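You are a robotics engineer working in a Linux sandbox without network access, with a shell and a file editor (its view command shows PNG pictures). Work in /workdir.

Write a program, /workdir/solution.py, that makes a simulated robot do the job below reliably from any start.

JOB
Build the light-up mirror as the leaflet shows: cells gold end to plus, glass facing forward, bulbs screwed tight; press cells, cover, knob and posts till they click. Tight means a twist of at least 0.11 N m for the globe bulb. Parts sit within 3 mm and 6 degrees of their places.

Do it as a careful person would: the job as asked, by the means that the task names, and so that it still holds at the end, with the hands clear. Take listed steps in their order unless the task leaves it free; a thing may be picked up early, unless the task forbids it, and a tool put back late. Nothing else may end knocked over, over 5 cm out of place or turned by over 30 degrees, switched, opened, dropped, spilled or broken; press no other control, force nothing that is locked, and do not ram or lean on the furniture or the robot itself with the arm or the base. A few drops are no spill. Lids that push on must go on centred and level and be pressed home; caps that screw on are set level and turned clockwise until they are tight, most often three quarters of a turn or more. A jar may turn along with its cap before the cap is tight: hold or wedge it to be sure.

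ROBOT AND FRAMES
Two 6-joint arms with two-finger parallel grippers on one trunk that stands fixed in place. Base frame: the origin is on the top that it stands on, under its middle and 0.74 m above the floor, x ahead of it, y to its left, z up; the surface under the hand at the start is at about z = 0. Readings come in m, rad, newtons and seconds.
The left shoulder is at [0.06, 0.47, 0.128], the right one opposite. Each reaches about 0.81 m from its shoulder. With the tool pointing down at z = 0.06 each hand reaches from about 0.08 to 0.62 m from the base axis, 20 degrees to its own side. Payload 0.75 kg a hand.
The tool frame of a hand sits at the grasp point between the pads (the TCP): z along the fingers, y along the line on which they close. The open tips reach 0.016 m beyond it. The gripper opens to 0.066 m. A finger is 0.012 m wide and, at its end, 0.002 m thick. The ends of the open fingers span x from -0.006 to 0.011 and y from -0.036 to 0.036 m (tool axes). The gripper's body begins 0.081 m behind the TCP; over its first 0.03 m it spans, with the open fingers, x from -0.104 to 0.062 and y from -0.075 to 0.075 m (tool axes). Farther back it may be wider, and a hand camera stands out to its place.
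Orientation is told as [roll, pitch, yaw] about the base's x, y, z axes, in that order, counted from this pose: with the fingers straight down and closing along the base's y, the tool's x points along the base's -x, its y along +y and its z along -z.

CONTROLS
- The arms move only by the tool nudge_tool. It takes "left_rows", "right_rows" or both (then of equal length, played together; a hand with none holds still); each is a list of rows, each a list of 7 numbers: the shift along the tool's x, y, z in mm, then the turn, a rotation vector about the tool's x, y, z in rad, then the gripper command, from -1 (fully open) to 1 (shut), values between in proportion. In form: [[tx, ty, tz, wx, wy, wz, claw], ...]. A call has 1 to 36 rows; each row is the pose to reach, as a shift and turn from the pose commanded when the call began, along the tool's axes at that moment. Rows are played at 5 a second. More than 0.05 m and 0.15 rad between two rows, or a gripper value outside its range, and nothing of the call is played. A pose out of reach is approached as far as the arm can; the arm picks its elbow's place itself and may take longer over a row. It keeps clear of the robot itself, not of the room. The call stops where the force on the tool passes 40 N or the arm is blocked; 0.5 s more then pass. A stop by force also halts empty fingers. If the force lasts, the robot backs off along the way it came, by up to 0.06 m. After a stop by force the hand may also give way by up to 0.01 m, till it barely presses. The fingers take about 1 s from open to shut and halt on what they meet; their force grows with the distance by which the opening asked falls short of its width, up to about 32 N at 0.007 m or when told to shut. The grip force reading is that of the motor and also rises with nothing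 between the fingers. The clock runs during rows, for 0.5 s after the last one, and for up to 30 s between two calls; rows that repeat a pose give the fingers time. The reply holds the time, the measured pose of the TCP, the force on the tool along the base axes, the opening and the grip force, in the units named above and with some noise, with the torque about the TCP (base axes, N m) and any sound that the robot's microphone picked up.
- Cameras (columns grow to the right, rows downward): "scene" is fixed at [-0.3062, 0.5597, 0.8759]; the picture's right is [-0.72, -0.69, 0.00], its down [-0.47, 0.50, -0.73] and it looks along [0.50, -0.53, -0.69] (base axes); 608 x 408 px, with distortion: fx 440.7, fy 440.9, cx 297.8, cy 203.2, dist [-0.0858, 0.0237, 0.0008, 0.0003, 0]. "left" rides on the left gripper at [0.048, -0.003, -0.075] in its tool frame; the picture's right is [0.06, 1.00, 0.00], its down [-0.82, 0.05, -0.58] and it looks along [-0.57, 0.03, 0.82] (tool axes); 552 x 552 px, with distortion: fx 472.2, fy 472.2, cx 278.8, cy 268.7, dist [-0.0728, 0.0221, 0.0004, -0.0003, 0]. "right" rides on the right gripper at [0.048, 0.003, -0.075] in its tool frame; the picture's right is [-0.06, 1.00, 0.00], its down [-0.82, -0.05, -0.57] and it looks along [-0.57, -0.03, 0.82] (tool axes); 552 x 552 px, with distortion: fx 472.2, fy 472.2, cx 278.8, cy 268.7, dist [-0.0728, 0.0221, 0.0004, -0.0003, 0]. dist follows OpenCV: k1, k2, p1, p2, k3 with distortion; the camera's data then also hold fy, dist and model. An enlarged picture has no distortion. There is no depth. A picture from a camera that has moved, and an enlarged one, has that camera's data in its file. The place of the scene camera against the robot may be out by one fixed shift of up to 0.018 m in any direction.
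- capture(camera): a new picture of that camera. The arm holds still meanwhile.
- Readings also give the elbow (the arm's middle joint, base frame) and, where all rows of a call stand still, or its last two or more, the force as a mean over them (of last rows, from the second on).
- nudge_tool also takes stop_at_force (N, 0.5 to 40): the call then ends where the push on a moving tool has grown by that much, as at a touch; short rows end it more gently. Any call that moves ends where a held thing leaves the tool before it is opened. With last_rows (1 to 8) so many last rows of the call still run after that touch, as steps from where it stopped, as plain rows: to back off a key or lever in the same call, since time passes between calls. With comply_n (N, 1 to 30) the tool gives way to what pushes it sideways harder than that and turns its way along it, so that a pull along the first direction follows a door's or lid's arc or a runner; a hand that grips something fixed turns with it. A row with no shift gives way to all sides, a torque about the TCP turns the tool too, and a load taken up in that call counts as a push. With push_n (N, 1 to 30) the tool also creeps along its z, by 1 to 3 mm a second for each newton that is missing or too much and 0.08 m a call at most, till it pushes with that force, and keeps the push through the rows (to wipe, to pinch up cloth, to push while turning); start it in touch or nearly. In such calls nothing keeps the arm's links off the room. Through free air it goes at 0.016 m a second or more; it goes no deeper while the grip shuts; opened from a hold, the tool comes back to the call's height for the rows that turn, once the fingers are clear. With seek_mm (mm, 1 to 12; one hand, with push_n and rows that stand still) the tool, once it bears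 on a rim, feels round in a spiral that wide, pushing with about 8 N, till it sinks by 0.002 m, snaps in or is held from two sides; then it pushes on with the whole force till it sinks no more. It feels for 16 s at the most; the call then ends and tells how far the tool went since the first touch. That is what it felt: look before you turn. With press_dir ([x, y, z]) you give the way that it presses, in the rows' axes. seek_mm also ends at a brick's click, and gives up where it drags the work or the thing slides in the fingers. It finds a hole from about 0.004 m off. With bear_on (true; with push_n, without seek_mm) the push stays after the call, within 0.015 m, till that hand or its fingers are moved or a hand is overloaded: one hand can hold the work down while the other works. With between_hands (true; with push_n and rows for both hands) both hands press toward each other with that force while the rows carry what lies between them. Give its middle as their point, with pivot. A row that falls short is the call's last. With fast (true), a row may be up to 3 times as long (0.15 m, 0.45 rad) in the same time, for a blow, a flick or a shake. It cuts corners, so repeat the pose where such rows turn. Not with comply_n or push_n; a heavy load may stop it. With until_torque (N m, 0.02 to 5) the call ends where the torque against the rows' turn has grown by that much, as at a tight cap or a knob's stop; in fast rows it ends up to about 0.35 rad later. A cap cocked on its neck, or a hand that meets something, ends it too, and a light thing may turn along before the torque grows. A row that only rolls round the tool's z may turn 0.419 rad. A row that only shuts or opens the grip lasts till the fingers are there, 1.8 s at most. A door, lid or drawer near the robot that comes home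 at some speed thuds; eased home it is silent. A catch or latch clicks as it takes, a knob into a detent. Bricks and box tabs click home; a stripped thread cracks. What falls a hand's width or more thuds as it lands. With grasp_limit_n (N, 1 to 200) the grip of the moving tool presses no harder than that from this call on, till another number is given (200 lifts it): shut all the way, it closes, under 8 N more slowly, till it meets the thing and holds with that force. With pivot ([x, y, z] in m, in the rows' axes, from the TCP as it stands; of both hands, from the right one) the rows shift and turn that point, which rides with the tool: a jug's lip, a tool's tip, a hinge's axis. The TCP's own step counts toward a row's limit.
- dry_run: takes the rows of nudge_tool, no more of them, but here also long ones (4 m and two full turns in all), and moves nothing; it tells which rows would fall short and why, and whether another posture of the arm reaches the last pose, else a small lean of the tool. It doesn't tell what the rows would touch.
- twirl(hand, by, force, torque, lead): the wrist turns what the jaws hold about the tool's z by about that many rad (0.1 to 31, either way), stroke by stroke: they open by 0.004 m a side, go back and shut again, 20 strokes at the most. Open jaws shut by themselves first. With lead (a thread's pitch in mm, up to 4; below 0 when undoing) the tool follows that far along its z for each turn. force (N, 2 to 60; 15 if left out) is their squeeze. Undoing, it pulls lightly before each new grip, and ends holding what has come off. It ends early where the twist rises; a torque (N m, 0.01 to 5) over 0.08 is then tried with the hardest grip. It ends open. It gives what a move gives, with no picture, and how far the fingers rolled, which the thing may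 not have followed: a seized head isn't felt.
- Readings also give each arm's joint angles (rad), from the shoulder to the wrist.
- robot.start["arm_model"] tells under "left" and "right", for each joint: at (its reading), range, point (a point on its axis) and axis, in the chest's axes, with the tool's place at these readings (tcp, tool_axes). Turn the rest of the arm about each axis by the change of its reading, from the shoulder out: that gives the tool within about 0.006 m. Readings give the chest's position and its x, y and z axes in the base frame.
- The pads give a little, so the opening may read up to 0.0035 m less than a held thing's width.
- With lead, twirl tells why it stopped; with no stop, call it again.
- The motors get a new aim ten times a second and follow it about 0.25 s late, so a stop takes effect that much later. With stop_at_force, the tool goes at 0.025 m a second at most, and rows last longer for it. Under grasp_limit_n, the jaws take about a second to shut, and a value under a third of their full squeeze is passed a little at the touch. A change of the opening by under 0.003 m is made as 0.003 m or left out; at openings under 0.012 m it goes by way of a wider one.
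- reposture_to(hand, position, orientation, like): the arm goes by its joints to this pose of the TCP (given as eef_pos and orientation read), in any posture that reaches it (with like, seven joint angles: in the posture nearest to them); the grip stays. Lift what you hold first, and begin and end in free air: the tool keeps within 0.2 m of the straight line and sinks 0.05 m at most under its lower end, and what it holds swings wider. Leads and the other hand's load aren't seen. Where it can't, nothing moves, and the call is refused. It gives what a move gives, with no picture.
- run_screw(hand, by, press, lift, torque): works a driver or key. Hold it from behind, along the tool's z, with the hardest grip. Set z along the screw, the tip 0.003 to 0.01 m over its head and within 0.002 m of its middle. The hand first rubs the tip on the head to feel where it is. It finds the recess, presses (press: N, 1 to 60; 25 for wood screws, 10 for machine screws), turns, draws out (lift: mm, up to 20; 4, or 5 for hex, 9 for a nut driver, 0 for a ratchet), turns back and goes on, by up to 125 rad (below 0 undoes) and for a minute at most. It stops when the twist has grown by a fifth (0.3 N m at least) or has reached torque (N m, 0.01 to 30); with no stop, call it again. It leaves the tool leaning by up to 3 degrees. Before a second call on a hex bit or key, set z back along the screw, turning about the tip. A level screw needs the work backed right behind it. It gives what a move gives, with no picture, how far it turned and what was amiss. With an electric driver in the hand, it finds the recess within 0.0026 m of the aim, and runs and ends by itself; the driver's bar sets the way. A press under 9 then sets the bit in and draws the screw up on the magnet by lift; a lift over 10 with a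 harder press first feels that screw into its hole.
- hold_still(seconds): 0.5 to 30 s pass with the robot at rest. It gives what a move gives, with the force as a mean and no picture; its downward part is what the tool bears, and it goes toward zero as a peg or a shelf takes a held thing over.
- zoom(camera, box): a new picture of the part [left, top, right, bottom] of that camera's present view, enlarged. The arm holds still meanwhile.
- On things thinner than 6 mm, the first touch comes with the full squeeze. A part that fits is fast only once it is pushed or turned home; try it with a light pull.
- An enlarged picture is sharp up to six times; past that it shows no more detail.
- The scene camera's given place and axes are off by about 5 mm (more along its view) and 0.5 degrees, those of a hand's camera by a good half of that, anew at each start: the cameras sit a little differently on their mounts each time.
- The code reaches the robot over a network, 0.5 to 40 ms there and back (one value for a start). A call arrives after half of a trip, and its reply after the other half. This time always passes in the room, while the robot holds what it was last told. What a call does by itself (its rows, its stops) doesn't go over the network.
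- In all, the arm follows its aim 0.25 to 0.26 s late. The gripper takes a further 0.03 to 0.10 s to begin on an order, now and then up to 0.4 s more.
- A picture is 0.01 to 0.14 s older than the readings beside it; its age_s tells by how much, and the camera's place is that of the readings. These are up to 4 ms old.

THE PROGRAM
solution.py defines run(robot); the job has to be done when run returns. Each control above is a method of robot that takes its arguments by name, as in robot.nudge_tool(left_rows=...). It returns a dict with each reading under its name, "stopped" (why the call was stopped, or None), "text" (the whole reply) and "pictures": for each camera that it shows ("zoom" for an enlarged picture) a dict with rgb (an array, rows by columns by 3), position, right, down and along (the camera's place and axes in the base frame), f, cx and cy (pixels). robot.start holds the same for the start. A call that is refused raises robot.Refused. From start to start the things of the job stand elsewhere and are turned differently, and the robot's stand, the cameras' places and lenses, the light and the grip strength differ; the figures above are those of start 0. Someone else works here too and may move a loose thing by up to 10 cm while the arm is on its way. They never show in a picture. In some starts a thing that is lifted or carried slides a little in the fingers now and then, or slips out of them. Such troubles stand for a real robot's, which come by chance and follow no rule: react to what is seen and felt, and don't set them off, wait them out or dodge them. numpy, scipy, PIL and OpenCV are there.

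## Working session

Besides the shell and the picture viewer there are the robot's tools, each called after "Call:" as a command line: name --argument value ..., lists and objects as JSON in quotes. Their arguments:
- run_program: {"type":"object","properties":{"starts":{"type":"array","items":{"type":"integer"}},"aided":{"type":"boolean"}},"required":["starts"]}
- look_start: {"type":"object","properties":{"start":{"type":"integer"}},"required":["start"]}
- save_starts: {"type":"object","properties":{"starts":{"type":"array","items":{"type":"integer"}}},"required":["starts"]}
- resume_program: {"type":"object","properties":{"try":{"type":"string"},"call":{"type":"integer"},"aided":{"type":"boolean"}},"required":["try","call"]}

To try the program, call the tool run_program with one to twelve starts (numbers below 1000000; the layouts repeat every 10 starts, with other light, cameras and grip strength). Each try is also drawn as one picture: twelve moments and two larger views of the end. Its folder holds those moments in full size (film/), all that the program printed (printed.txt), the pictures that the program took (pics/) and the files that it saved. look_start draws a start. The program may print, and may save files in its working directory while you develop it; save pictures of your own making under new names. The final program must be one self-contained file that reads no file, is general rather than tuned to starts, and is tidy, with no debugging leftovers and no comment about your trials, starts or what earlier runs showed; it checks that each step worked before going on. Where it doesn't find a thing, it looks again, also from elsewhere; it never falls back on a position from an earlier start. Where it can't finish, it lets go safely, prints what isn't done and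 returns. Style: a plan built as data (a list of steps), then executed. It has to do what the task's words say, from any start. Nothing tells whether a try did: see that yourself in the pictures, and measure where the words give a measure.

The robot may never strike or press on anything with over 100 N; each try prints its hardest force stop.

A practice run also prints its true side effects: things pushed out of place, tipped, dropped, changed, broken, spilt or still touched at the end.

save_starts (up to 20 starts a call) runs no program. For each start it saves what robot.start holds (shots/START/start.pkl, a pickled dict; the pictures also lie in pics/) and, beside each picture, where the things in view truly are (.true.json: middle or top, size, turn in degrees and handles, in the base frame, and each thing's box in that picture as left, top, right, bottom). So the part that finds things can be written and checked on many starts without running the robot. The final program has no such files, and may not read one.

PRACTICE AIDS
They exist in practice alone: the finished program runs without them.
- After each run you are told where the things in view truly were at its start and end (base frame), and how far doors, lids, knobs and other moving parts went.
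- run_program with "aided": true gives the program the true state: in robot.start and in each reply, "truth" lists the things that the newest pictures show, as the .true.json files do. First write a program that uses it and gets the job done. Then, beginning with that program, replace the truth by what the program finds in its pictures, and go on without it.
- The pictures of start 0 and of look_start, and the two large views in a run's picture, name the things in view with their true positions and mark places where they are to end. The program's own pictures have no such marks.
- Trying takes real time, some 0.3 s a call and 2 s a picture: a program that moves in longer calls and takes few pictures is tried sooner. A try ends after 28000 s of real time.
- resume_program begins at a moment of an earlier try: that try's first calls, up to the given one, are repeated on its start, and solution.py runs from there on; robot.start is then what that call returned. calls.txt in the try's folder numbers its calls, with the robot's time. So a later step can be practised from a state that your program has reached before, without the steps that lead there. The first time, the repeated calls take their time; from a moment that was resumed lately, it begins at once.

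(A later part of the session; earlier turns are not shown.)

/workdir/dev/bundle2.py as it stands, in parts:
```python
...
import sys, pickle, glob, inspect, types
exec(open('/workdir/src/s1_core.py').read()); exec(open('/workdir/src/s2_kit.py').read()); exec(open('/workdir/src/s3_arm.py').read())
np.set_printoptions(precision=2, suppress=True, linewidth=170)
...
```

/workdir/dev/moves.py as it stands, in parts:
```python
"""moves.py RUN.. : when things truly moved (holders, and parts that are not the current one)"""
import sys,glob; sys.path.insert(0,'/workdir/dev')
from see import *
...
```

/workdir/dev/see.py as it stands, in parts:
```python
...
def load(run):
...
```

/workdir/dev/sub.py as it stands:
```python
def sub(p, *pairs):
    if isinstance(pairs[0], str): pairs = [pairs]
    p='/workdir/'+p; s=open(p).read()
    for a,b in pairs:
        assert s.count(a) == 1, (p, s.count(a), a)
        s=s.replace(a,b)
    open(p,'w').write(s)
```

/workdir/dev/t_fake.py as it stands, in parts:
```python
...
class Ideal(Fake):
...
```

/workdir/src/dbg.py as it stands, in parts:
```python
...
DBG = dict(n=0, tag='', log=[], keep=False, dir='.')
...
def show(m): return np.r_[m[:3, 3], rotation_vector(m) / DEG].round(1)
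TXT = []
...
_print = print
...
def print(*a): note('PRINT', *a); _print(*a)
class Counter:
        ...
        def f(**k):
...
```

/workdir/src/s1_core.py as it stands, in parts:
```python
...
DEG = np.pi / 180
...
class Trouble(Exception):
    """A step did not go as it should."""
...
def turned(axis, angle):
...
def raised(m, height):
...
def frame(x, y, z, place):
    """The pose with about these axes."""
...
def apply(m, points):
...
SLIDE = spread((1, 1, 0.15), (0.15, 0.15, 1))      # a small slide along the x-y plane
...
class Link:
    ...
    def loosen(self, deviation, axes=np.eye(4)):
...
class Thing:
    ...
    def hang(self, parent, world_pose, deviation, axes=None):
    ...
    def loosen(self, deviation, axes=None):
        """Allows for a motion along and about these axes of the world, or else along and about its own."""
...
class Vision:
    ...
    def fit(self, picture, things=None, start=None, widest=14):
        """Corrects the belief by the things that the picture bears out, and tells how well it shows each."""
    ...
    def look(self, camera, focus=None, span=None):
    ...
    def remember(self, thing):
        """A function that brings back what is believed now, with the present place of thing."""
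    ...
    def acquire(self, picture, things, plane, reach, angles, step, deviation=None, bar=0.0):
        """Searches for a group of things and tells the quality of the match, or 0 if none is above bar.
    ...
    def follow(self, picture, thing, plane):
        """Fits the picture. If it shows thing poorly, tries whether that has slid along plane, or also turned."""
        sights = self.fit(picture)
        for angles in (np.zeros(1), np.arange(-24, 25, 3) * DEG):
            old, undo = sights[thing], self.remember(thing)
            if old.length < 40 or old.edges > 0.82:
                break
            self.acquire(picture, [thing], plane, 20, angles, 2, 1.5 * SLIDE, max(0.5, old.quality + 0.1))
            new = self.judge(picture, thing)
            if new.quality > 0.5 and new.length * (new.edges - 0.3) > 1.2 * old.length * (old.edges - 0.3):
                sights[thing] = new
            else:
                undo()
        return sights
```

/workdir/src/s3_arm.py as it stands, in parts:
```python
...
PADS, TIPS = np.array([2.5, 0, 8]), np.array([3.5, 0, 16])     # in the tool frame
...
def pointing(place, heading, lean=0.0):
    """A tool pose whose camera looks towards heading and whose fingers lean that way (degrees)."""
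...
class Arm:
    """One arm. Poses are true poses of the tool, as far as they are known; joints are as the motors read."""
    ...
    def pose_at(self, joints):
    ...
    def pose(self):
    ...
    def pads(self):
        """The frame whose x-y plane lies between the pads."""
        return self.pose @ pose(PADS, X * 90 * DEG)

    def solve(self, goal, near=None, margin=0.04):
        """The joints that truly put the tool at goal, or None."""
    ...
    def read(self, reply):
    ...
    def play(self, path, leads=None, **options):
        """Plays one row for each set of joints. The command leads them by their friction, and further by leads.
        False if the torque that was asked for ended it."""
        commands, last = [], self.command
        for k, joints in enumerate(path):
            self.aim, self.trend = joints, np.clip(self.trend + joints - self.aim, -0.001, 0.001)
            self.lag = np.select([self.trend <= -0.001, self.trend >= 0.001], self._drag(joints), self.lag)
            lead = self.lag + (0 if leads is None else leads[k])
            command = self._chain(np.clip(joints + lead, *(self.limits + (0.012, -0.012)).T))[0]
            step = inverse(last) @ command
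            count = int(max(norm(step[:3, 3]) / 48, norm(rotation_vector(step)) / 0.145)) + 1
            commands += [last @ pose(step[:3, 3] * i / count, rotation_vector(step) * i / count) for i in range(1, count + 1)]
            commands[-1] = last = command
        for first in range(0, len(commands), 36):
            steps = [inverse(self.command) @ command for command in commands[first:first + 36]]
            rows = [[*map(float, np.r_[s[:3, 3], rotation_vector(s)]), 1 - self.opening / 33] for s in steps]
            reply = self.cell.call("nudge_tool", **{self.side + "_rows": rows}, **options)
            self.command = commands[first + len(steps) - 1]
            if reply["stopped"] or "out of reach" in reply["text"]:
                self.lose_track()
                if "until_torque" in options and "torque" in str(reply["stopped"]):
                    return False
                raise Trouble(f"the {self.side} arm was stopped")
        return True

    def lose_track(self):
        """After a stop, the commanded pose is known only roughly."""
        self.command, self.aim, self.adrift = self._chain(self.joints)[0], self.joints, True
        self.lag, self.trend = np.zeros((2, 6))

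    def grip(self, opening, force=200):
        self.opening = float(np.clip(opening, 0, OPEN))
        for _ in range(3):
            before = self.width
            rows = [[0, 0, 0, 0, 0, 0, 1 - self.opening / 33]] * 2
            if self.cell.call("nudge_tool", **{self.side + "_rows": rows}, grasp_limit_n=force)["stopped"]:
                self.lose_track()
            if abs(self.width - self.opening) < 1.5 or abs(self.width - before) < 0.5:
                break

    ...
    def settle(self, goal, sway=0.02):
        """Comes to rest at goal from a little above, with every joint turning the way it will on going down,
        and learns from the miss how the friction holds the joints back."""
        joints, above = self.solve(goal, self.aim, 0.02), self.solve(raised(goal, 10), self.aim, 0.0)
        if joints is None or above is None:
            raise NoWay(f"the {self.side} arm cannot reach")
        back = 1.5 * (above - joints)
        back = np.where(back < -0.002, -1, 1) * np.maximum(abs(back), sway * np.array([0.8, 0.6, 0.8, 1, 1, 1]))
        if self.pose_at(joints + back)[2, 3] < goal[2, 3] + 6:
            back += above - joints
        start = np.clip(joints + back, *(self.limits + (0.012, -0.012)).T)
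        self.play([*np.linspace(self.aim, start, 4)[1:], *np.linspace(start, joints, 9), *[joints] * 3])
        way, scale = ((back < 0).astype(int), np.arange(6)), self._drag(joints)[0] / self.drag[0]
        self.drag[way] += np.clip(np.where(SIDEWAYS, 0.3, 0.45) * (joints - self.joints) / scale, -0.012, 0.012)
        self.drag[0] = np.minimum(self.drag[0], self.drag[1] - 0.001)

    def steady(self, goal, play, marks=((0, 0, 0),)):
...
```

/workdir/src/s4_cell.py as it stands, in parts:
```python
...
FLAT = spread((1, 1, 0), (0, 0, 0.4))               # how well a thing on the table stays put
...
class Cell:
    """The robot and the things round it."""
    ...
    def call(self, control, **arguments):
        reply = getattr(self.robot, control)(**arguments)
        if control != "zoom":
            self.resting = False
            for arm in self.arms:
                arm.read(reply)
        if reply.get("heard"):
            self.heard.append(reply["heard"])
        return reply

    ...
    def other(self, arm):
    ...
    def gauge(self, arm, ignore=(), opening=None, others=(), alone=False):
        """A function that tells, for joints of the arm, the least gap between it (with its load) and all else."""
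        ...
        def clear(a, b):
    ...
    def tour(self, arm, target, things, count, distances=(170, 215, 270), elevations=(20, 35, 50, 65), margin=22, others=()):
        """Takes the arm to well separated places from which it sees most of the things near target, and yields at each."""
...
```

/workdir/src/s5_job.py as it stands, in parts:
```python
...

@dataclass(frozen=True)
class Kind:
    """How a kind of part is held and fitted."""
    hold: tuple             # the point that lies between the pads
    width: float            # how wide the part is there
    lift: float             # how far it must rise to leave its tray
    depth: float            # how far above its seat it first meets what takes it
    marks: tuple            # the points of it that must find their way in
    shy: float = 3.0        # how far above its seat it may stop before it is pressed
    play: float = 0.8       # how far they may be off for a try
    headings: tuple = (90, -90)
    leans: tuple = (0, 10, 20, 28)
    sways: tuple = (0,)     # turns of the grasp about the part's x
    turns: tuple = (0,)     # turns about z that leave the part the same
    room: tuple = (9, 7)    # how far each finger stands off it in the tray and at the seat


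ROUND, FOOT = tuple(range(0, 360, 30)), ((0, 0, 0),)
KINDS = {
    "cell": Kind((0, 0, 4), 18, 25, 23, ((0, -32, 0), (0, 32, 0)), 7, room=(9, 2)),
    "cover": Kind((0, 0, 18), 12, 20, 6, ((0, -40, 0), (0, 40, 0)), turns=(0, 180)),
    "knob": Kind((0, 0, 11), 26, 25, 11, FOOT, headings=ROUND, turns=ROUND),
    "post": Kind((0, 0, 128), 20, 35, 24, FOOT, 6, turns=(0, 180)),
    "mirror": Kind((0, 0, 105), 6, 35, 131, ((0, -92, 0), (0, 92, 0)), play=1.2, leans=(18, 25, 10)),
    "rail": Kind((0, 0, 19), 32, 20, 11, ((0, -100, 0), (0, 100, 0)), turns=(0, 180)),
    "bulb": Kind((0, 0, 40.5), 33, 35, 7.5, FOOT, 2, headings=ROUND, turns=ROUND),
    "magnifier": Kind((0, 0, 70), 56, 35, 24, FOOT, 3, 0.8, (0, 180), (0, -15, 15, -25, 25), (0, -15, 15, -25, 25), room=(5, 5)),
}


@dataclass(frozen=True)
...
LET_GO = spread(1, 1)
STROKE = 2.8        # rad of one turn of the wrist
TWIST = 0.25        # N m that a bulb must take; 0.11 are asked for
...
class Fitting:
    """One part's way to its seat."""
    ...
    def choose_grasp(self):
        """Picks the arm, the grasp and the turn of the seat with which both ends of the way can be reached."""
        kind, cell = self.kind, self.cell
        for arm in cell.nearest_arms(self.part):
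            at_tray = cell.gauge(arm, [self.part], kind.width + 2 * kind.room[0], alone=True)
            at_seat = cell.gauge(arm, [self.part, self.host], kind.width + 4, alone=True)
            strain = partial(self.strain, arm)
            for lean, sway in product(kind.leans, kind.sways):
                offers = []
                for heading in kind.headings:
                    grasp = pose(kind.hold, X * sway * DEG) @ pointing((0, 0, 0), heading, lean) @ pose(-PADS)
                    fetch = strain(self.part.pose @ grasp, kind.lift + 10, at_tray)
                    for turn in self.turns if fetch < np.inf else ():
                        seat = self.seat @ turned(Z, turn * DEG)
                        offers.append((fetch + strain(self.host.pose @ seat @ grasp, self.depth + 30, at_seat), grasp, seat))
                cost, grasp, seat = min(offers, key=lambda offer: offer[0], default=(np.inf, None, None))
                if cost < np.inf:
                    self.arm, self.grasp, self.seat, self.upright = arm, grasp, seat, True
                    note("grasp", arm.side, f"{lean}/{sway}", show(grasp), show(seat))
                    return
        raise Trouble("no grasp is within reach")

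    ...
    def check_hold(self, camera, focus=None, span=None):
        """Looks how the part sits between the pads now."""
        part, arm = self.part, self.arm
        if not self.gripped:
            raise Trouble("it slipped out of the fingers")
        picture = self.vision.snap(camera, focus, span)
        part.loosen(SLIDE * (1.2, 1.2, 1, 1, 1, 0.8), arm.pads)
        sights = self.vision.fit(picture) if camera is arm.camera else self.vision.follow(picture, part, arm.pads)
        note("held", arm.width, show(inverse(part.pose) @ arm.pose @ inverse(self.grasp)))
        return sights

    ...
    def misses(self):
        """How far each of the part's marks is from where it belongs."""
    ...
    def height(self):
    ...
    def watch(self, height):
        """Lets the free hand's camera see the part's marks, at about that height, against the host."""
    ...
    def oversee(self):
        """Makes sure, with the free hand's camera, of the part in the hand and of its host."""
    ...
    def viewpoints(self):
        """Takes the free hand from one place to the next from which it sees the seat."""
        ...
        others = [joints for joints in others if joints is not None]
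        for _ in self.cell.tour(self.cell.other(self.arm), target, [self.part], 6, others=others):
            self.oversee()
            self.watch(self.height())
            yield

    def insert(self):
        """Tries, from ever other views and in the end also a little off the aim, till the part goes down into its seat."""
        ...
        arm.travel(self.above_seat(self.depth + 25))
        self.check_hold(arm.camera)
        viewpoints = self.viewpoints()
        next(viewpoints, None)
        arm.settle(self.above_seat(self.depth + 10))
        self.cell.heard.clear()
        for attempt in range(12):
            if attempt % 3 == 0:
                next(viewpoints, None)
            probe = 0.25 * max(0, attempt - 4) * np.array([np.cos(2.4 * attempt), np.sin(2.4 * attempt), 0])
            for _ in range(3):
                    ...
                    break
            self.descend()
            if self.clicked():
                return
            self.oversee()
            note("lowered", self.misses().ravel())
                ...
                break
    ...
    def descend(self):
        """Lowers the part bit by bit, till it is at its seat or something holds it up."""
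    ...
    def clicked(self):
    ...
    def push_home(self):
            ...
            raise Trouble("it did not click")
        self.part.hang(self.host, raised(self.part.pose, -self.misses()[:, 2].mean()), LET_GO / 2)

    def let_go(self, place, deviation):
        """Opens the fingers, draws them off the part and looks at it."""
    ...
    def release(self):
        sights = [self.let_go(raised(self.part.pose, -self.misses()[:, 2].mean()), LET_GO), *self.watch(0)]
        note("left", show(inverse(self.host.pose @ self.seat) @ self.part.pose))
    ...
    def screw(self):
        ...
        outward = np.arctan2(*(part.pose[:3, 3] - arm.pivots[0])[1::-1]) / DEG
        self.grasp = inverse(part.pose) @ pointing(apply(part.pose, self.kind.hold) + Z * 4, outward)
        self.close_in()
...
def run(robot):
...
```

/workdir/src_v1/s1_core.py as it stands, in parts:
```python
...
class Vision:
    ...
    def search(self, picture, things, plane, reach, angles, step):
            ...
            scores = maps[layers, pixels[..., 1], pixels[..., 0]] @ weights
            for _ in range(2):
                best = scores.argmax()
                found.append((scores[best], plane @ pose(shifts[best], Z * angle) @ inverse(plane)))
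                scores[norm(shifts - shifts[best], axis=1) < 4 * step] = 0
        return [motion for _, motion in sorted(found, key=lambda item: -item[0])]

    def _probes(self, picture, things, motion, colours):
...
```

```bash
cd /workdir
cat > /tmp/e.py <<'E'
import sys; sys.path.insert(0,'/workdir/dev')
from sub import sub
c,a,j,k='src/s4_cell.py','src/s3_arm.py','src/s5_job.py','src/s1_core.py'
sub(c,'''            for arm in self.arms:
                arm.read(reply)
''','''            for arm in self.arms:
                arm.read(reply)
                if reply["stopped"]:
                    arm.lose_track()
''')
sub(a,'''            self.command = commands[first + len(steps) - 1]
            if reply["stopped"] or "out of reach" in reply["text"]:
                self.lose_track()
                if "until_torque" in options and "torque" in str(reply["stopped"]):
                    return False
                raise Trouble(f"the {self.side} arm was stopped")
''','''            if "until_torque" in options and "torque" in str(reply["stopped"]):
                return False
            if reply["stopped"] or "out of reach" in reply["text"]:
                self.lose_track()
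                raise Trouble(f"the {self.side} arm was stopped")
            self.command = commands[first + len(steps) - 1]
''')
sub(a,'''"""After a stop, the commanded pose is known only roughly."""''','''"""After a stop of either arm, the commanded pose is known only roughly."""''')
sub(a,'''            if self.cell.call("nudge_tool", **{self.side + "_rows": rows}, grasp_limit_n=force)["stopped"]:
                self.lose_track()
''','''            self.cell.call("nudge_tool", **{self.side + "_rows": rows}, grasp_limit_n=force)
''')
sub(a,'''        self.drag[0] = np.minimum(self.drag[0], self.drag[1] - 0.001)
''','''        self.drag += np.maximum(0, self.drag[0] - self.drag[1] + 0.001) * [[-0.5], [0.5]]
''')
sub(a,'''        """The frame whose x-y plane lies between the pads."""
        return self.pose @ pose(PADS, X * 90 * DEG)
''','''        """The frame whose x-y plane lies between the pads, with its x level."""
        across = self.pose[:3, 1]
        level = np.cross(Z, across)
        return frame(level, np.cross(across, level), across, apply(self.pose, PADS))
''')
sub(k,'''        """Fits the picture. If it shows thing poorly, tries whether that has slid along plane, or also turned."""
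        sights = self.fit(picture)
        for angles in (np.zeros(1), np.arange(-24, 25, 3) * DEG):
            old, undo = sights[thing], self.remember(thing)
            if old.length < 40 or old.edges > 0.82:
                break
            self.acquire(picture, [thing], plane, 20, angles, 2, 1.5 * SLIDE, max(0.5, old.quality + 0.1))
''','''        """Fits the picture. If it shows thing poorly, tries whether that has slid along the y of plane,
        and then whether it has moved in that plane in any way."""
        sights = self.fit(picture)
        for enough, reach, angles, doubt in ((0.85, (0, 24), np.zeros(1), 1), (0.68, 20, np.arange(-24, 25, 3) * DEG, 2.5)):
            old, undo = sights[thing], self.remember(thing)
            if old.length < 40 or old.edges > enough:
                break
            self.acquire(picture, [thing], plane, reach, angles, 2, doubt * SLIDE, max(0.5, old.quality + 0.08))
''')
sub(j,'''Kind((0, 0, 128), 20''','''Kind((0, 0, 122), 20''')
sub(j,'''Kind((0, 0, 105), 6''','''Kind((0, 0, 97), 6''')
sub(j,'''Kind((0, 0, 19), 32''','''Kind((0, 0, 14), 32''')
sub(j,'''Kind((0, 0, 40.5), 33''','''Kind((0, 0, 33), 33''')
sub(j,'''Kind((0, 0, 70), 56''','''Kind((0, 0, 58), 56''')
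sub(j,'''pointing(apply(part.pose, self.kind.hold) + Z * 4, outward)''','''pointing(apply(part.pose, GLOBE) + Z * 4, outward)''')
sub(j,'''STROKE = 2.8 ''','''GLOBE = (0, 0, 40.5)
STROKE = 2.8 ''')
sub(j,'''self.depth + 30, at_seat)''','''self.depth + 40, at_seat)''')
sub(j,'''SLIDE * (1.2, 1.2, 1, 1, 1, 0.8)''','''SLIDE * (0.7, 1.5, 1, 1, 1, 0.8)''')
sub(j,'''        for _ in self.cell.tour(self.cell.other(self.arm), target, [self.part], 6, others=others):
            self.oversee()
            self.watch(self.height())
            yield
''','''        for _ in range(2):
            for _ in self.cell.tour(self.cell.other(self.arm), target, [self.part], 6, others=others):
                self.oversee()
                self.watch(self.height())
                yield
''')
sub(j,'''        self.check_hold(arm.camera)
        viewpoints''','''        self.check_hold(arm.camera)
        self.vision.look(self.cell.scene, self.part.middle, 260)
        viewpoints''')
sub(j,'''        for attempt in range(12):
            if attempt % 3 == 0:
                next(viewpoints, None)
            probe = 0.25 * max(0, attempt - 4)''','''        for attempt in range(10):
            next(viewpoints, None)
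            probe = 0.3 * max(0, attempt - 3)''')
sub(j,'''            self.descend()
            if self.clicked():
''','''            self.descend()
            self.host.loosen(FLAT)
            if self.clicked():
''')
sub(j,'''self.let_go(raised(self.part.pose, -self.misses()[:, 2].mean()), LET_GO), *self''','''self.let_go(self.host.pose @ self.seat, LET_GO), *self''')
sub(j,'''self.part.hang(self.host, raised(self.part.pose, -self.misses()[:, 2].mean()), LET_GO / 2)''','''self.part.hang(self.host, self.host.pose @ self.seat, LET_GO / 2)''')
E
python /tmp/e.py; cat dev/t_fake.py; python - <<'E'
import pickle,numpy as np
s=pickle.load(open('/workdir/shots/10/start.pkl','rb'))
print(np.round(s['arm_model']['left']['range'],2)); print(np.round(s['arm_model']['left']['point'],3)); print(s['arm_model']['left']['at'], s['arm_model']['left']['tcp'])
E
```

```text
# kinematic dry run without pictures: checks reach, routes and grasps
exec(open('dev/t_scene.py').read().split("if __name__")[0])
import json
class Ideal(Fake):
    def __init__(s,n): super().__init__(n);s.state={k:v for k,v in s.start.items()};s.state.update(stopped=None,text='');s.cmd={};s.rows=0
    def _set(s,side,m):
        a=[a for a in s.cell.arms if a.side==side][0];q=a._invert(m,a.joints if a.command is None else a.aim);assert q is not None
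        s.cmd[side]=m;q=q-a.lag;m=a._chain(q)[0];r=(m@FINGERS_DOWN)[:3,:3]
        s.state[side+'_eef_pos']=m[:3,3]/1000;s.state[side+'_orientation']=[np.arctan2(r[2,1],r[2,2]),-np.arcsin(r[2,0]),np.arctan2(r[1,0],r[0,0])];s.state[side+'_joint angles']=np.insert(q,2,0)
    def reposture_to(s,hand,position,orientation,like): s._set(hand,reading({hand+'_eef_pos':position,hand+'_orientation':orientation},hand));return dict(s.state)
    Refused=ValueError
    def hold_still(s,**k): return dict(s.state)
    def twirl(s,**k): return dict(s.state,stopped='tight')
    def nudge_tool(s,**k):
        for side in('left','right'):
            if side+'_rows' in k:
                r=k[side+'_rows'][-1];s.rows+=len(k[side+'_rows'])+2.5;s.state['clock']=s.rows/5
                if side in s.cmd: s._set(side,s.cmd[side]@pose(r[:3],r[3:6]))
                s.state[side+'_width']=max((1-r[6])*.033,s.hold if r[6]==1 else 0)
        return dict(s.state,stopped='torque' if 'until_torque' in k else None)
def only(robot): return range(17)
Cell.calibrate=lambda s,a:None
Vision.snap=lambda s,*a,**k:None
Vision.fit=lambda s,*a,**k:defaultdict(lambda:Sight(100,1,1))
def acq(s,p,things,*a,**k):
    if not things[0].known:
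        t=json.load(open(f'shots/{N}/pics/000_scene.true.json'));t=t if isinstance(t,list) else t['things'];nm={'bulb tray':'bulb holder','frame tray':'frame holder'}.get(things[0].name)
        x=[x for x in t if x['name']==nm]
        things[0].hang(None,pose((x[0]['centre'][0]*1000,x[0]['centre'][1]*1000,0),Z*(x[0]['yaw']+90)*DEG) if x else pose((176,0,0)),FLAT)
    for t in things: t.known=True
    return True
Vision.acquire=acq
Arm.bear_down=lambda s,*a:s.cell.heard.append("snap") if s.width<1 or np.random.rand()<.5 else None
Vision.follow=lambda s,*a,**k:defaultdict(lambda:Sight(100,1,1))
_ci=Cell.__init__
def ci(s,robot):
    _ci(s,robot);robot.robot.cell=s
    for a in s.arms: s.belief.mean[a.offsets.at]=np.random.default_rng(N+len(a.side)).normal(0,1,6)*np.array([1,1,1,3,3,3])*DEG*ERR
Cell.__init__=ci
_fi=Fitting.attempt
def fi(s): s.cell.robot.robot.hold=s.kind.width/1000;_fi(s)
Fitting.attempt=fi
DBG['dir']='/tmp';ERR=float(sys.argv[1])
for N in map(int,sys.argv[2:]):
    TXT.clear();r=Ideal(N);r.hold=0;run(r);_print(N,r.state['clock'],[' '.join(l.split()[1:3]) for l in TXT if l.startswith('grasp')])
[[-3.05  3.05]
 [-1.82  1.22]
 [ 0.    0.  ]
 [ 0.03  3.11]
 [-3.05  3.05]
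 [-1.83  2.2 ]
 [-3.05  3.05]]
[[ 0.06   0.47  -0.048]
 [ 0.06   0.47   0.   ]
 [ 0.06   0.47   0.   ]
 [ 0.1    0.47   0.303]
 [ 0.299  0.471  0.284]
 [ 0.398  0.471  0.275]
 [ 0.397  0.471  0.17 ]]
[-0.00262, -0.0665, 0.0, 1.73172, -0.00192, 1.49016, -0.00314] [0.3954, 0.4712, 0.0753]
```

```bash
cd /workdir; export OMP_NUM_THREADS=1 OPENBLAS_NUM_THREADS=1; head -12 dev/t_scene.py; (time python dev/t_fake.py 1 10 11 12 13 14 > /tmp/f1.txt 2>&1) 2>&1 | grep real & python dev/t_fake.py 1 15 16 17 18 19 > /tmp/f2.txt 2>&1; wait; cat /tmp/f1.txt /tmp/f2.txt | sed "s/'//g; s/right/R/g; s/left/L/g" | cut -c1-220
```

```text
import sys,glob,json
exec(''.join(open(f).read() for f in sorted(glob.glob('src/s[0-9]_*.py'))+['src/dbg.py']))
sys.path.insert(0,'dev');from mont import mont
def undist(p):
    K=np.array([[p['f'],0,p['cx']],[0,p['fy'],p['cy']],[0,0,1]]);K2=K.copy();K2[1,1]=p['f']
    m=cv2.initUndistortRectifyMap(K,np.array(p['dist'],float),None,K2,p['rgb'].shape[1::-1],cv2.CV_32FC1);return {**p,'rgb':cv2.remap(p['rgb'],*m,cv2.INTER_CUBIC)}
class Fake:
    n=0
    def __init__(s,n): s.start=pickle.load(open(f'shots/{n}/start.pkl','rb'))
    def zoom(s,camera,box):
        p=undist(s.start['pictures'][camera]);l,t,r,b=box;k=p['rgb'].shape[1]/(r-l)
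        rgb=cv2.resize(p['rgb'][t:b,l:r],None,fx=k,fy=k,interpolation=cv2.INTER_CUBIC)
real	1m55.145s
knob: it did not click
magnifier: the L arm has no free way
the mirror is built
real 19 pics 0
10 981.6 [R 0/0, R 0/0, R 0/0, R 0/0, L 20/0, L 0/0, L 18/0, L 0/0, R 28/0, R 10/0, R 0/0, R 0/0, L -15/0]
cell: it did not click
cell: it did not click
cell: it did not click
cell: it did not click
cell: it did not click
magnifier: the L arm has no free way
magnifier: the L arm has no free way
magnifier: the L arm has no free way
the mirror is built
real 28 pics 0
11 1069.2 [R 0/0, R 0/0, R 0/0, R 0/0, L 20/0, L 0/0, L 18/0, L 0/0, R 28/0, R 10/0, R 0/0, R 0/0, L -15/0]
magnifier: the L arm has no free way
magnifier: the L arm has no free way
magnifier: the L arm has no free way
magnifier: the L arm has no free way
magnifier: the L arm has no free way
magnifier: the L arm has no free way
magnifier: the L arm has no free way
giving up: the magnifier cannot be fitted
not done: set magnifier
real 35 pics 0
12 902.5 [R 0/0, R 0/0, R 0/0, R 0/0, L 20/0, L 0/0, L 18/0, L 0/0, R 28/0, R 10/0, R 0/0, R 0/0, L -15/0]
magnifier: the L arm has no free way
magnifier: the L arm has no free way
magnifier: the L arm has no free way
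magnifier: the L arm has no free way
magnifier: the L arm has no free way
the mirror is built
real 28 pics 0
13 949.8 [R 0/0, R 0/0, R 0/0, R 0/0, L 20/0, L 0/0, L 18/0, L 0/0, R 28/0, R 10/0, R 0/0, R 0/0, L -15/0]
cell: no grasp is within reach
cell: no grasp is within reach
cell: no grasp is within reach
cell: no grasp is within reach
cell: no grasp is within reach
cell: no grasp is within reach
cell: no grasp is within reach
giving up: the cell cannot be fitted
not done: press cell, press cell, press cover, press knob, press post, press post, set mirror, set rail, set bulb, screw bulb, set bulb, screw bulb, set bulb, screw bulb, set bulb, screw bulb, set magnifier
real 2 pics 0
14 67.1 []
post: it did not click
post: it did not click
post: it did not click
magnifier: the L arm has no free way
magnifier: the L arm has no free way
magnifier: the L arm has no free way
magnifier: the L arm has no free way
the mirror is built
real 27 pics 0
15 1032.1 [R 0/0, R 0/0, R 0/0, R 0/0, L 20/0, L 0/0, L 18/0, L 0/0, R 28/0, R 10/0, R 0/0, R 0/0, L -15/0]
cover: it did not click
cover: the R arm has no free way
cover: the R arm has no free way
cover: the R arm has no free way
cover: it did not click
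cover: the R arm has no free way
cover: the R arm has no free way
giving up: the cover cannot be fitted
not done: press cover, press knob, press post, press post, set mirror, set rail, set bulb, screw bulb, set bulb, screw bulb, set bulb, screw bulb, set bulb, screw bulb, set magnifier
real 11 pics 0
16 274.4 [R 0/0, R 0/0, R 0/0]
post: it did not click
magnifier: the L arm has no free way
magnifier: the L arm has no free way
magnifier: the L arm has no free way
the mirror is built
real 29 pics 0
17 967.1 [R 0/0, R 0/0, R 0/0, R 0/0, L 20/0, L 0/0, L 18/0, L 0/0, R 28/0, R 10/0, R 0/0, R 0/0, L -15/0]
cell: no grasp is within reach
cell: no grasp is within reach
cell: no grasp is within reach
cell: no grasp is within reach
cell: no grasp is within reach
cell: no grasp is within reach
cell: no grasp is within reach
giving up: the cell cannot be fitted
not done: press cell, press cell, press cover, press knob, press post, press post, set mirror, set rail, set bulb, screw bulb, set bulb, screw bulb, set bulb, screw bulb, set bulb, screw bulb, set magnifier
real 2 pics 0
18 65.3 []
magnifier: the L arm has no free way
the mirror is built
real 21 pics 0
19 922.3 [R 0/0, R 0/0, R 0/0, R 0/0, L 20/0, L 0/0, L 18/0, L 0/0, R 28/0, R 10/0, R 0/0, R 0/0, L -15/0]
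```

```bash
cd /workdir; export OMP_NUM_THREADS=1 OPENBLAS_NUM_THREADS=1; cat > /tmp/d.py <<'E'
src=open('dev/t_fake.py').read().split("DBG['dir']='/tmp'")[0]; exec(src)
_route=Cell.route
def route(s,arm,goal):
    try: return _route(s,arm,goal)
    except NoWay:
        g=s.gauge(arm); import traceback as tb
        _print(DBG['tag'],arm.side,'start',show(arm.pose_at(arm.aim)),round(g(arm.aim),1),'goal',show(arm.pose_at(goal)),round(g(goal),1),goal.round(2),[f.name for f in tb.extract_stack()[-6:-1]], 'other',show(s.other(arm).pose)[:3]); raise
Cell.route=route
np.random.seed(int(sys.argv[2]))
DBG['dir']='/tmp';ERR=1
N=int(sys.argv[1]);TXT.clear();r=Ideal(N);r.hold=0;run(r)
E
python /tmp/d.py 12 0 2>&1 | cut -c1-330 | head -8; for s in 1 2 3; do python /tmp/d.py 16 $s 2>&1 | grep -v "^magn\|^16"| cut -c1-330 | head -5; done
```

```text
cell: it did not click
0cell right start [ 289.9 -380.1  290.    54.1 -171.7    0. ] 66.1 goal [ 166.5   65.5   59.9  127.3 -127.3    0. ] 11.1 [ 1.36  0.75  0.97  0.07  1.52 -0.2 ] ['attempt_', 'attempt', 'bring', 'push_home', 'travel'] other [ 59.7  65.9 242. ]
cell: the right arm has no free way
0cell right start [ 289.9 -380.1  290.    54.1 -171.7    0. ] 66.1 goal [ 166.5   65.5   59.9  127.3 -127.3    0. ] 11.1 [ 1.36  0.75  0.97  0.07  1.52 -0.2 ] ['attempt_', 'attempt', 'bring', 'push_home', 'travel'] other [ 59.7  65.9 242. ]
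cell: the right arm has no free way
0cell right start [ 289.9 -380.1  290.    54.1 -171.7    0. ] 66.1 goal [ 166.5   65.5   59.9  127.3 -127.3    0. ] 11.1 [ 1.36  0.75  0.97  0.07  1.52 -0.2 ] ['attempt_', 'attempt', 'bring', 'push_home', 'travel'] other [ 59.7  65.9 242. ]
cell: the right arm has no free way
0cell right start [ 289.9 -380.1  290.    54.1 -171.7    0. ] 66.1 goal [ 166.5   65.5   59.9  127.3 -127.3    0. ] 11.1 [ 1.36  0.75  0.97  0.07  1.52 -0.2 ] ['attempt_', 'attempt', 'bring', 'push_home', 'travel'] other [ 59.7  65.9 242. ]
the mirror is built
real 20 pics 0
the mirror is built
real 23 pics 0
cell: it did not click
0cell right start [ 290.  -379.9  290.    54.1 -171.7   -0. ] 85.8 goal [ 166.5   65.5   59.9  127.3 -127.3    0. ] -32.1 [ 1.37  0.73  1.   -0.09  1.42 -0.16] ['attempt_', 'attempt', 'bring', 'push_home', 'travel'] other [152.   95.8 212.5]
cell: the right arm has no free way
0cell right start [ 290.  -379.9  290.    54.1 -171.7   -0. ] 85.8 goal [ 166.5   65.5   59.9  127.3 -127.3    0. ] -32.1 [ 1.37  0.73  1.   -0.09  1.42 -0.16] ['attempt_', 'attempt', 'bring', 'push_home', 'travel'] other [152.   95.8 212.5]
cell: the right arm has no free way
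```

```bash
cd /workdir; export OMP_NUM_THREADS=1 OPENBLAS_NUM_THREADS=1; cat > /tmp/d.py <<'E'
src=open('dev/t_fake.py').read().split("DBG['dir']='/tmp'")[0]; exec(src)
Arm.bear_down=lambda s,*a:s.cell.heard.append("snap")
_cg=Fitting.choose_grasp
def cg(self):
    if self.part.name=='magnifier':
        cell,kind=self.cell,self.kind; arm=cell.arms[0]
        at_tray = cell.gauge(arm, [self.part], kind.width + 2 * kind.room[0], alone=True)
        at_seat = cell.gauge(arm, [self.part, self.host], kind.width + 4, alone=True)
        for heading in (0,180):
          for lean in (-35,-25,-15,0,15,25,35):
            row=[]
            for sway in (-30,-15,0,15,30):
                grasp = pose(kind.hold, X * sway * DEG) @ pointing((0, 0, 0), heading, lean) @ pose(-PADS)
                js=[arm.solve(raised(self.host.pose@self.seat@grasp,h),margin=.08) for h in (0,64)]; jt=[arm.solve(raised(self.part.pose@grasp,h),margin=.08) for h in (0,45)]
                f=lambda js,g: '  -   ' if any(j is None for j in js) else '%2.0f/%2.0f '%tuple(g(j) for j in js)
                row.append(f(jt,at_tray)+f(js,at_seat)+('e%.1f'%js[1][2] if js[1] is not None else '    '))
            _print(heading,'%3d'%lean,' | '.join(row))
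        raise SystemExit
    _cg(self)
Fitting.choose_grasp=cg
DBG['dir']='/tmp';ERR=float(sys.argv[2])
N=int(sys.argv[1]);TXT.clear();r=Ideal(N);r.hold=0;run(r)
E
python /tmp/d.py 12 0 2>&1 | cut -c1-330
```

```text
0 -35   -   -46/-34 e1.1 | 25/70 -45/-20 e0.8 | 34/74   -        | 25/70   -        | 16/61   -       
0 -25   -   -38/-21 e1.2 | 24/69 -33/-9 e0.9 | 33/74   -        | 24/69   -        | 16/61   -       
0 -15   -   -17/-12 e1.3 | 24/69 -16/-2 e0.9 | 33/74   -        | 24/69   -        | 16/61   -       
0   0   -   -41/-15 e1.4 | 24/69 -25/-2 e1.0 | 32/74 -27/ 5 e0.3 | 24/66   -        | 15/60   -       
0  15   -   -15/ 9 e1.4 |   -   -13/20 e1.1 | 32/54 -14/28 e0.5 | 23/47   -        | 15/31   -       
0  25   -    3/25 e1.4 |   -    8/38 e1.1 | 16/43  8/45 e0.6 |  7/35   -        |  5/20   -       
0  35   -   -6/16 e1.4 |   -    9/31 e1.1 |  2/27 13/32 e0.7 | -13/15   -        | -21/ 6   -       
180 -35 16/31 -17/-8 e1.4 | 15/15 -6/ 5 e1.1 | -1/-1  9/19 e0.7 | -17/-16   -        | -25/-29   -       
180 -25 16/41 -20/-1 e1.4 | 20/20 -2/15 e1.1 | -2/-2 13/30 e0.6 | -21/-23   -        | -23/-33   -       
180 -15 16/54 -8/16 e1.4 | 24/28  8/22 e1.1 |  2/ 3 13/15 e0.5 | -15/-4   -        | -18/-18   -       
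180   0 15/60 -2/ 4 e1.4 | 24/48 -2/ 5 e1.0 | 24/27 -2/-1 e0.3 | 15/18   -        | 14/14   -       
180  15 15/60 -16/-6 e1.3 | 23/68 -11/-7 e1.0 | 32/53   -        | 23/46   -        | 15/48   -       
180  25 15/60 -33/-17 e1.2 | 23/68 -31/-11 e0.9 | 32/74   -        | 23/68   -        | 15/60   -       
180  35   -   -49/-33 e1.1 | 24/69 -42/-19 e0.8 | 32/74   -        | 24/69   -        | 15/60   -       
```

```bash
cd /workdir; cp -r src /tmp/src_v3; cat > /tmp/e.py <<'E'
import sys,re; sys.path.insert(0,'/workdir/dev')
from sub import sub
c,a,j,k,kit='src/s4_cell.py','src/s3_arm.py','src/s5_job.py','src/s1_core.py','src/s2_kit.py'
def between(f,start,end,new):
    s=open(f).read(); i=s.index(start); e=s.index(end,i); open(f,'w').write(s[:i]+new+s[e:])
between(j,'@dataclass(frozen=True)\nclass Kind','@dataclass(frozen=True)\nclass Step','''@dataclass(frozen=True)
class Kind:
    """How a kind of part is held and fitted."""
    holds: tuple            # the points that may lie between the pads, the best first
    width: float            # how wide the part is there
    lift: float             # how far it must rise to leave its tray
    depth: float            # how far above its seat it first meets what takes it
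    marks: tuple            # the points of it that must find their way in
    shy: float = 3.0        # how far above its seat it may stop before it is pressed
    play: float = 0.8       # how far the marks may be off for a try
    headings: tuple = (90, -90)
    turns: tuple = (0,)     # turns about z that leave the part the same
    room: tuple = (9, 7)    # how far each finger stands off it on taking it and at the seat


ROUND, FOOT = tuple(range(0, 360, 30)), ((0, 0, 0),)
KINDS = {
    "cell": Kind(((0, 0, 4), (0, 16, 4), (0, -16, 4)), 18, 25, 23, ((0, -32, 0), (0, 32, 0)), 7, room=(9, 2)),
    "cover": Kind(((0, 0, 18),), 12, 20, 6, ((0, -40, 0), (0, 40, 0)), turns=(0, 180)),
    "knob": Kind(((0, 0, 11),), 26, 25, 11, FOOT, headings=ROUND, turns=ROUND),
    "post": Kind(((0, 0, 122), (0, 0, 80)), 20, 35, 24, FOOT, 6, headings=(90, -90, 0, 180), turns=(0, 180)),
    "mirror": Kind(((0, 0, 97),), 6, 35, 131, ((0, -92, 0), (0, 92, 0)), play=1.2),
    "rail": Kind(((0, 0, 14),), 32, 20, 11, ((0, -100, 0), (0, 100, 0)), turns=(0, 180)),
    "bulb": Kind(((0, 0, 33),), 33, 35, 7.5, FOOT, 2, headings=ROUND, turns=ROUND),
    "magnifier": Kind(((0, 0, 58), (0, 0, 71)), 56, 35, 24, FOOT, headings=(0, 180), room=(5, 5)),
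}
LEANS = (0, 10, 18, 26, -15, -25, 35, -35, 45, -45, 55, -55, 65, -65, 90, -90, 135, -135, 180)


''')
E
python /tmp/e.py; grep -n "kind.hold\|kind.width\|kind.room" src/s5_job.py
```

```text
114:        return self.arm.width > max(1.2, self.kind.width / 2)
166:                arm.grip(max(arm.width, self.kind.width + 2 * self.kind.room[1]))
203:            at_tray = cell.gauge(arm, [self.part], kind.width + 2 * kind.room[0], alone=True)
204:            at_seat = cell.gauge(arm, [self.part, self.host], kind.width + 4, alone=True)
209:                    grasp = pose(kind.hold, X * sway * DEG) @ pointing((0, 0, 0), heading, lean) @ pose(-PADS)
227:        top = apply(part.pose, part.shape.corners())[:, 2].max() - apply(part.pose, kind.hold)[2] + 14
234:        arm.grip(kind.width + 2 * kind.room[0])
251:        if abs(self.arm.width - self.kind.width + 1.5) > 3.5:
389:        tool = self.part.pose @ pose(Z * (top - self.kind.hold[2])) @ self.grasp @ pose(PADS - TIPS)
407:        arm.grip(self.kind.width + 2 * self.kind.room[1])
408:        arm.rise(part.shape.corners()[:, 2].max() - self.kind.hold[2] + 24)
436:            arm.grip(self.kind.width + 9)
```

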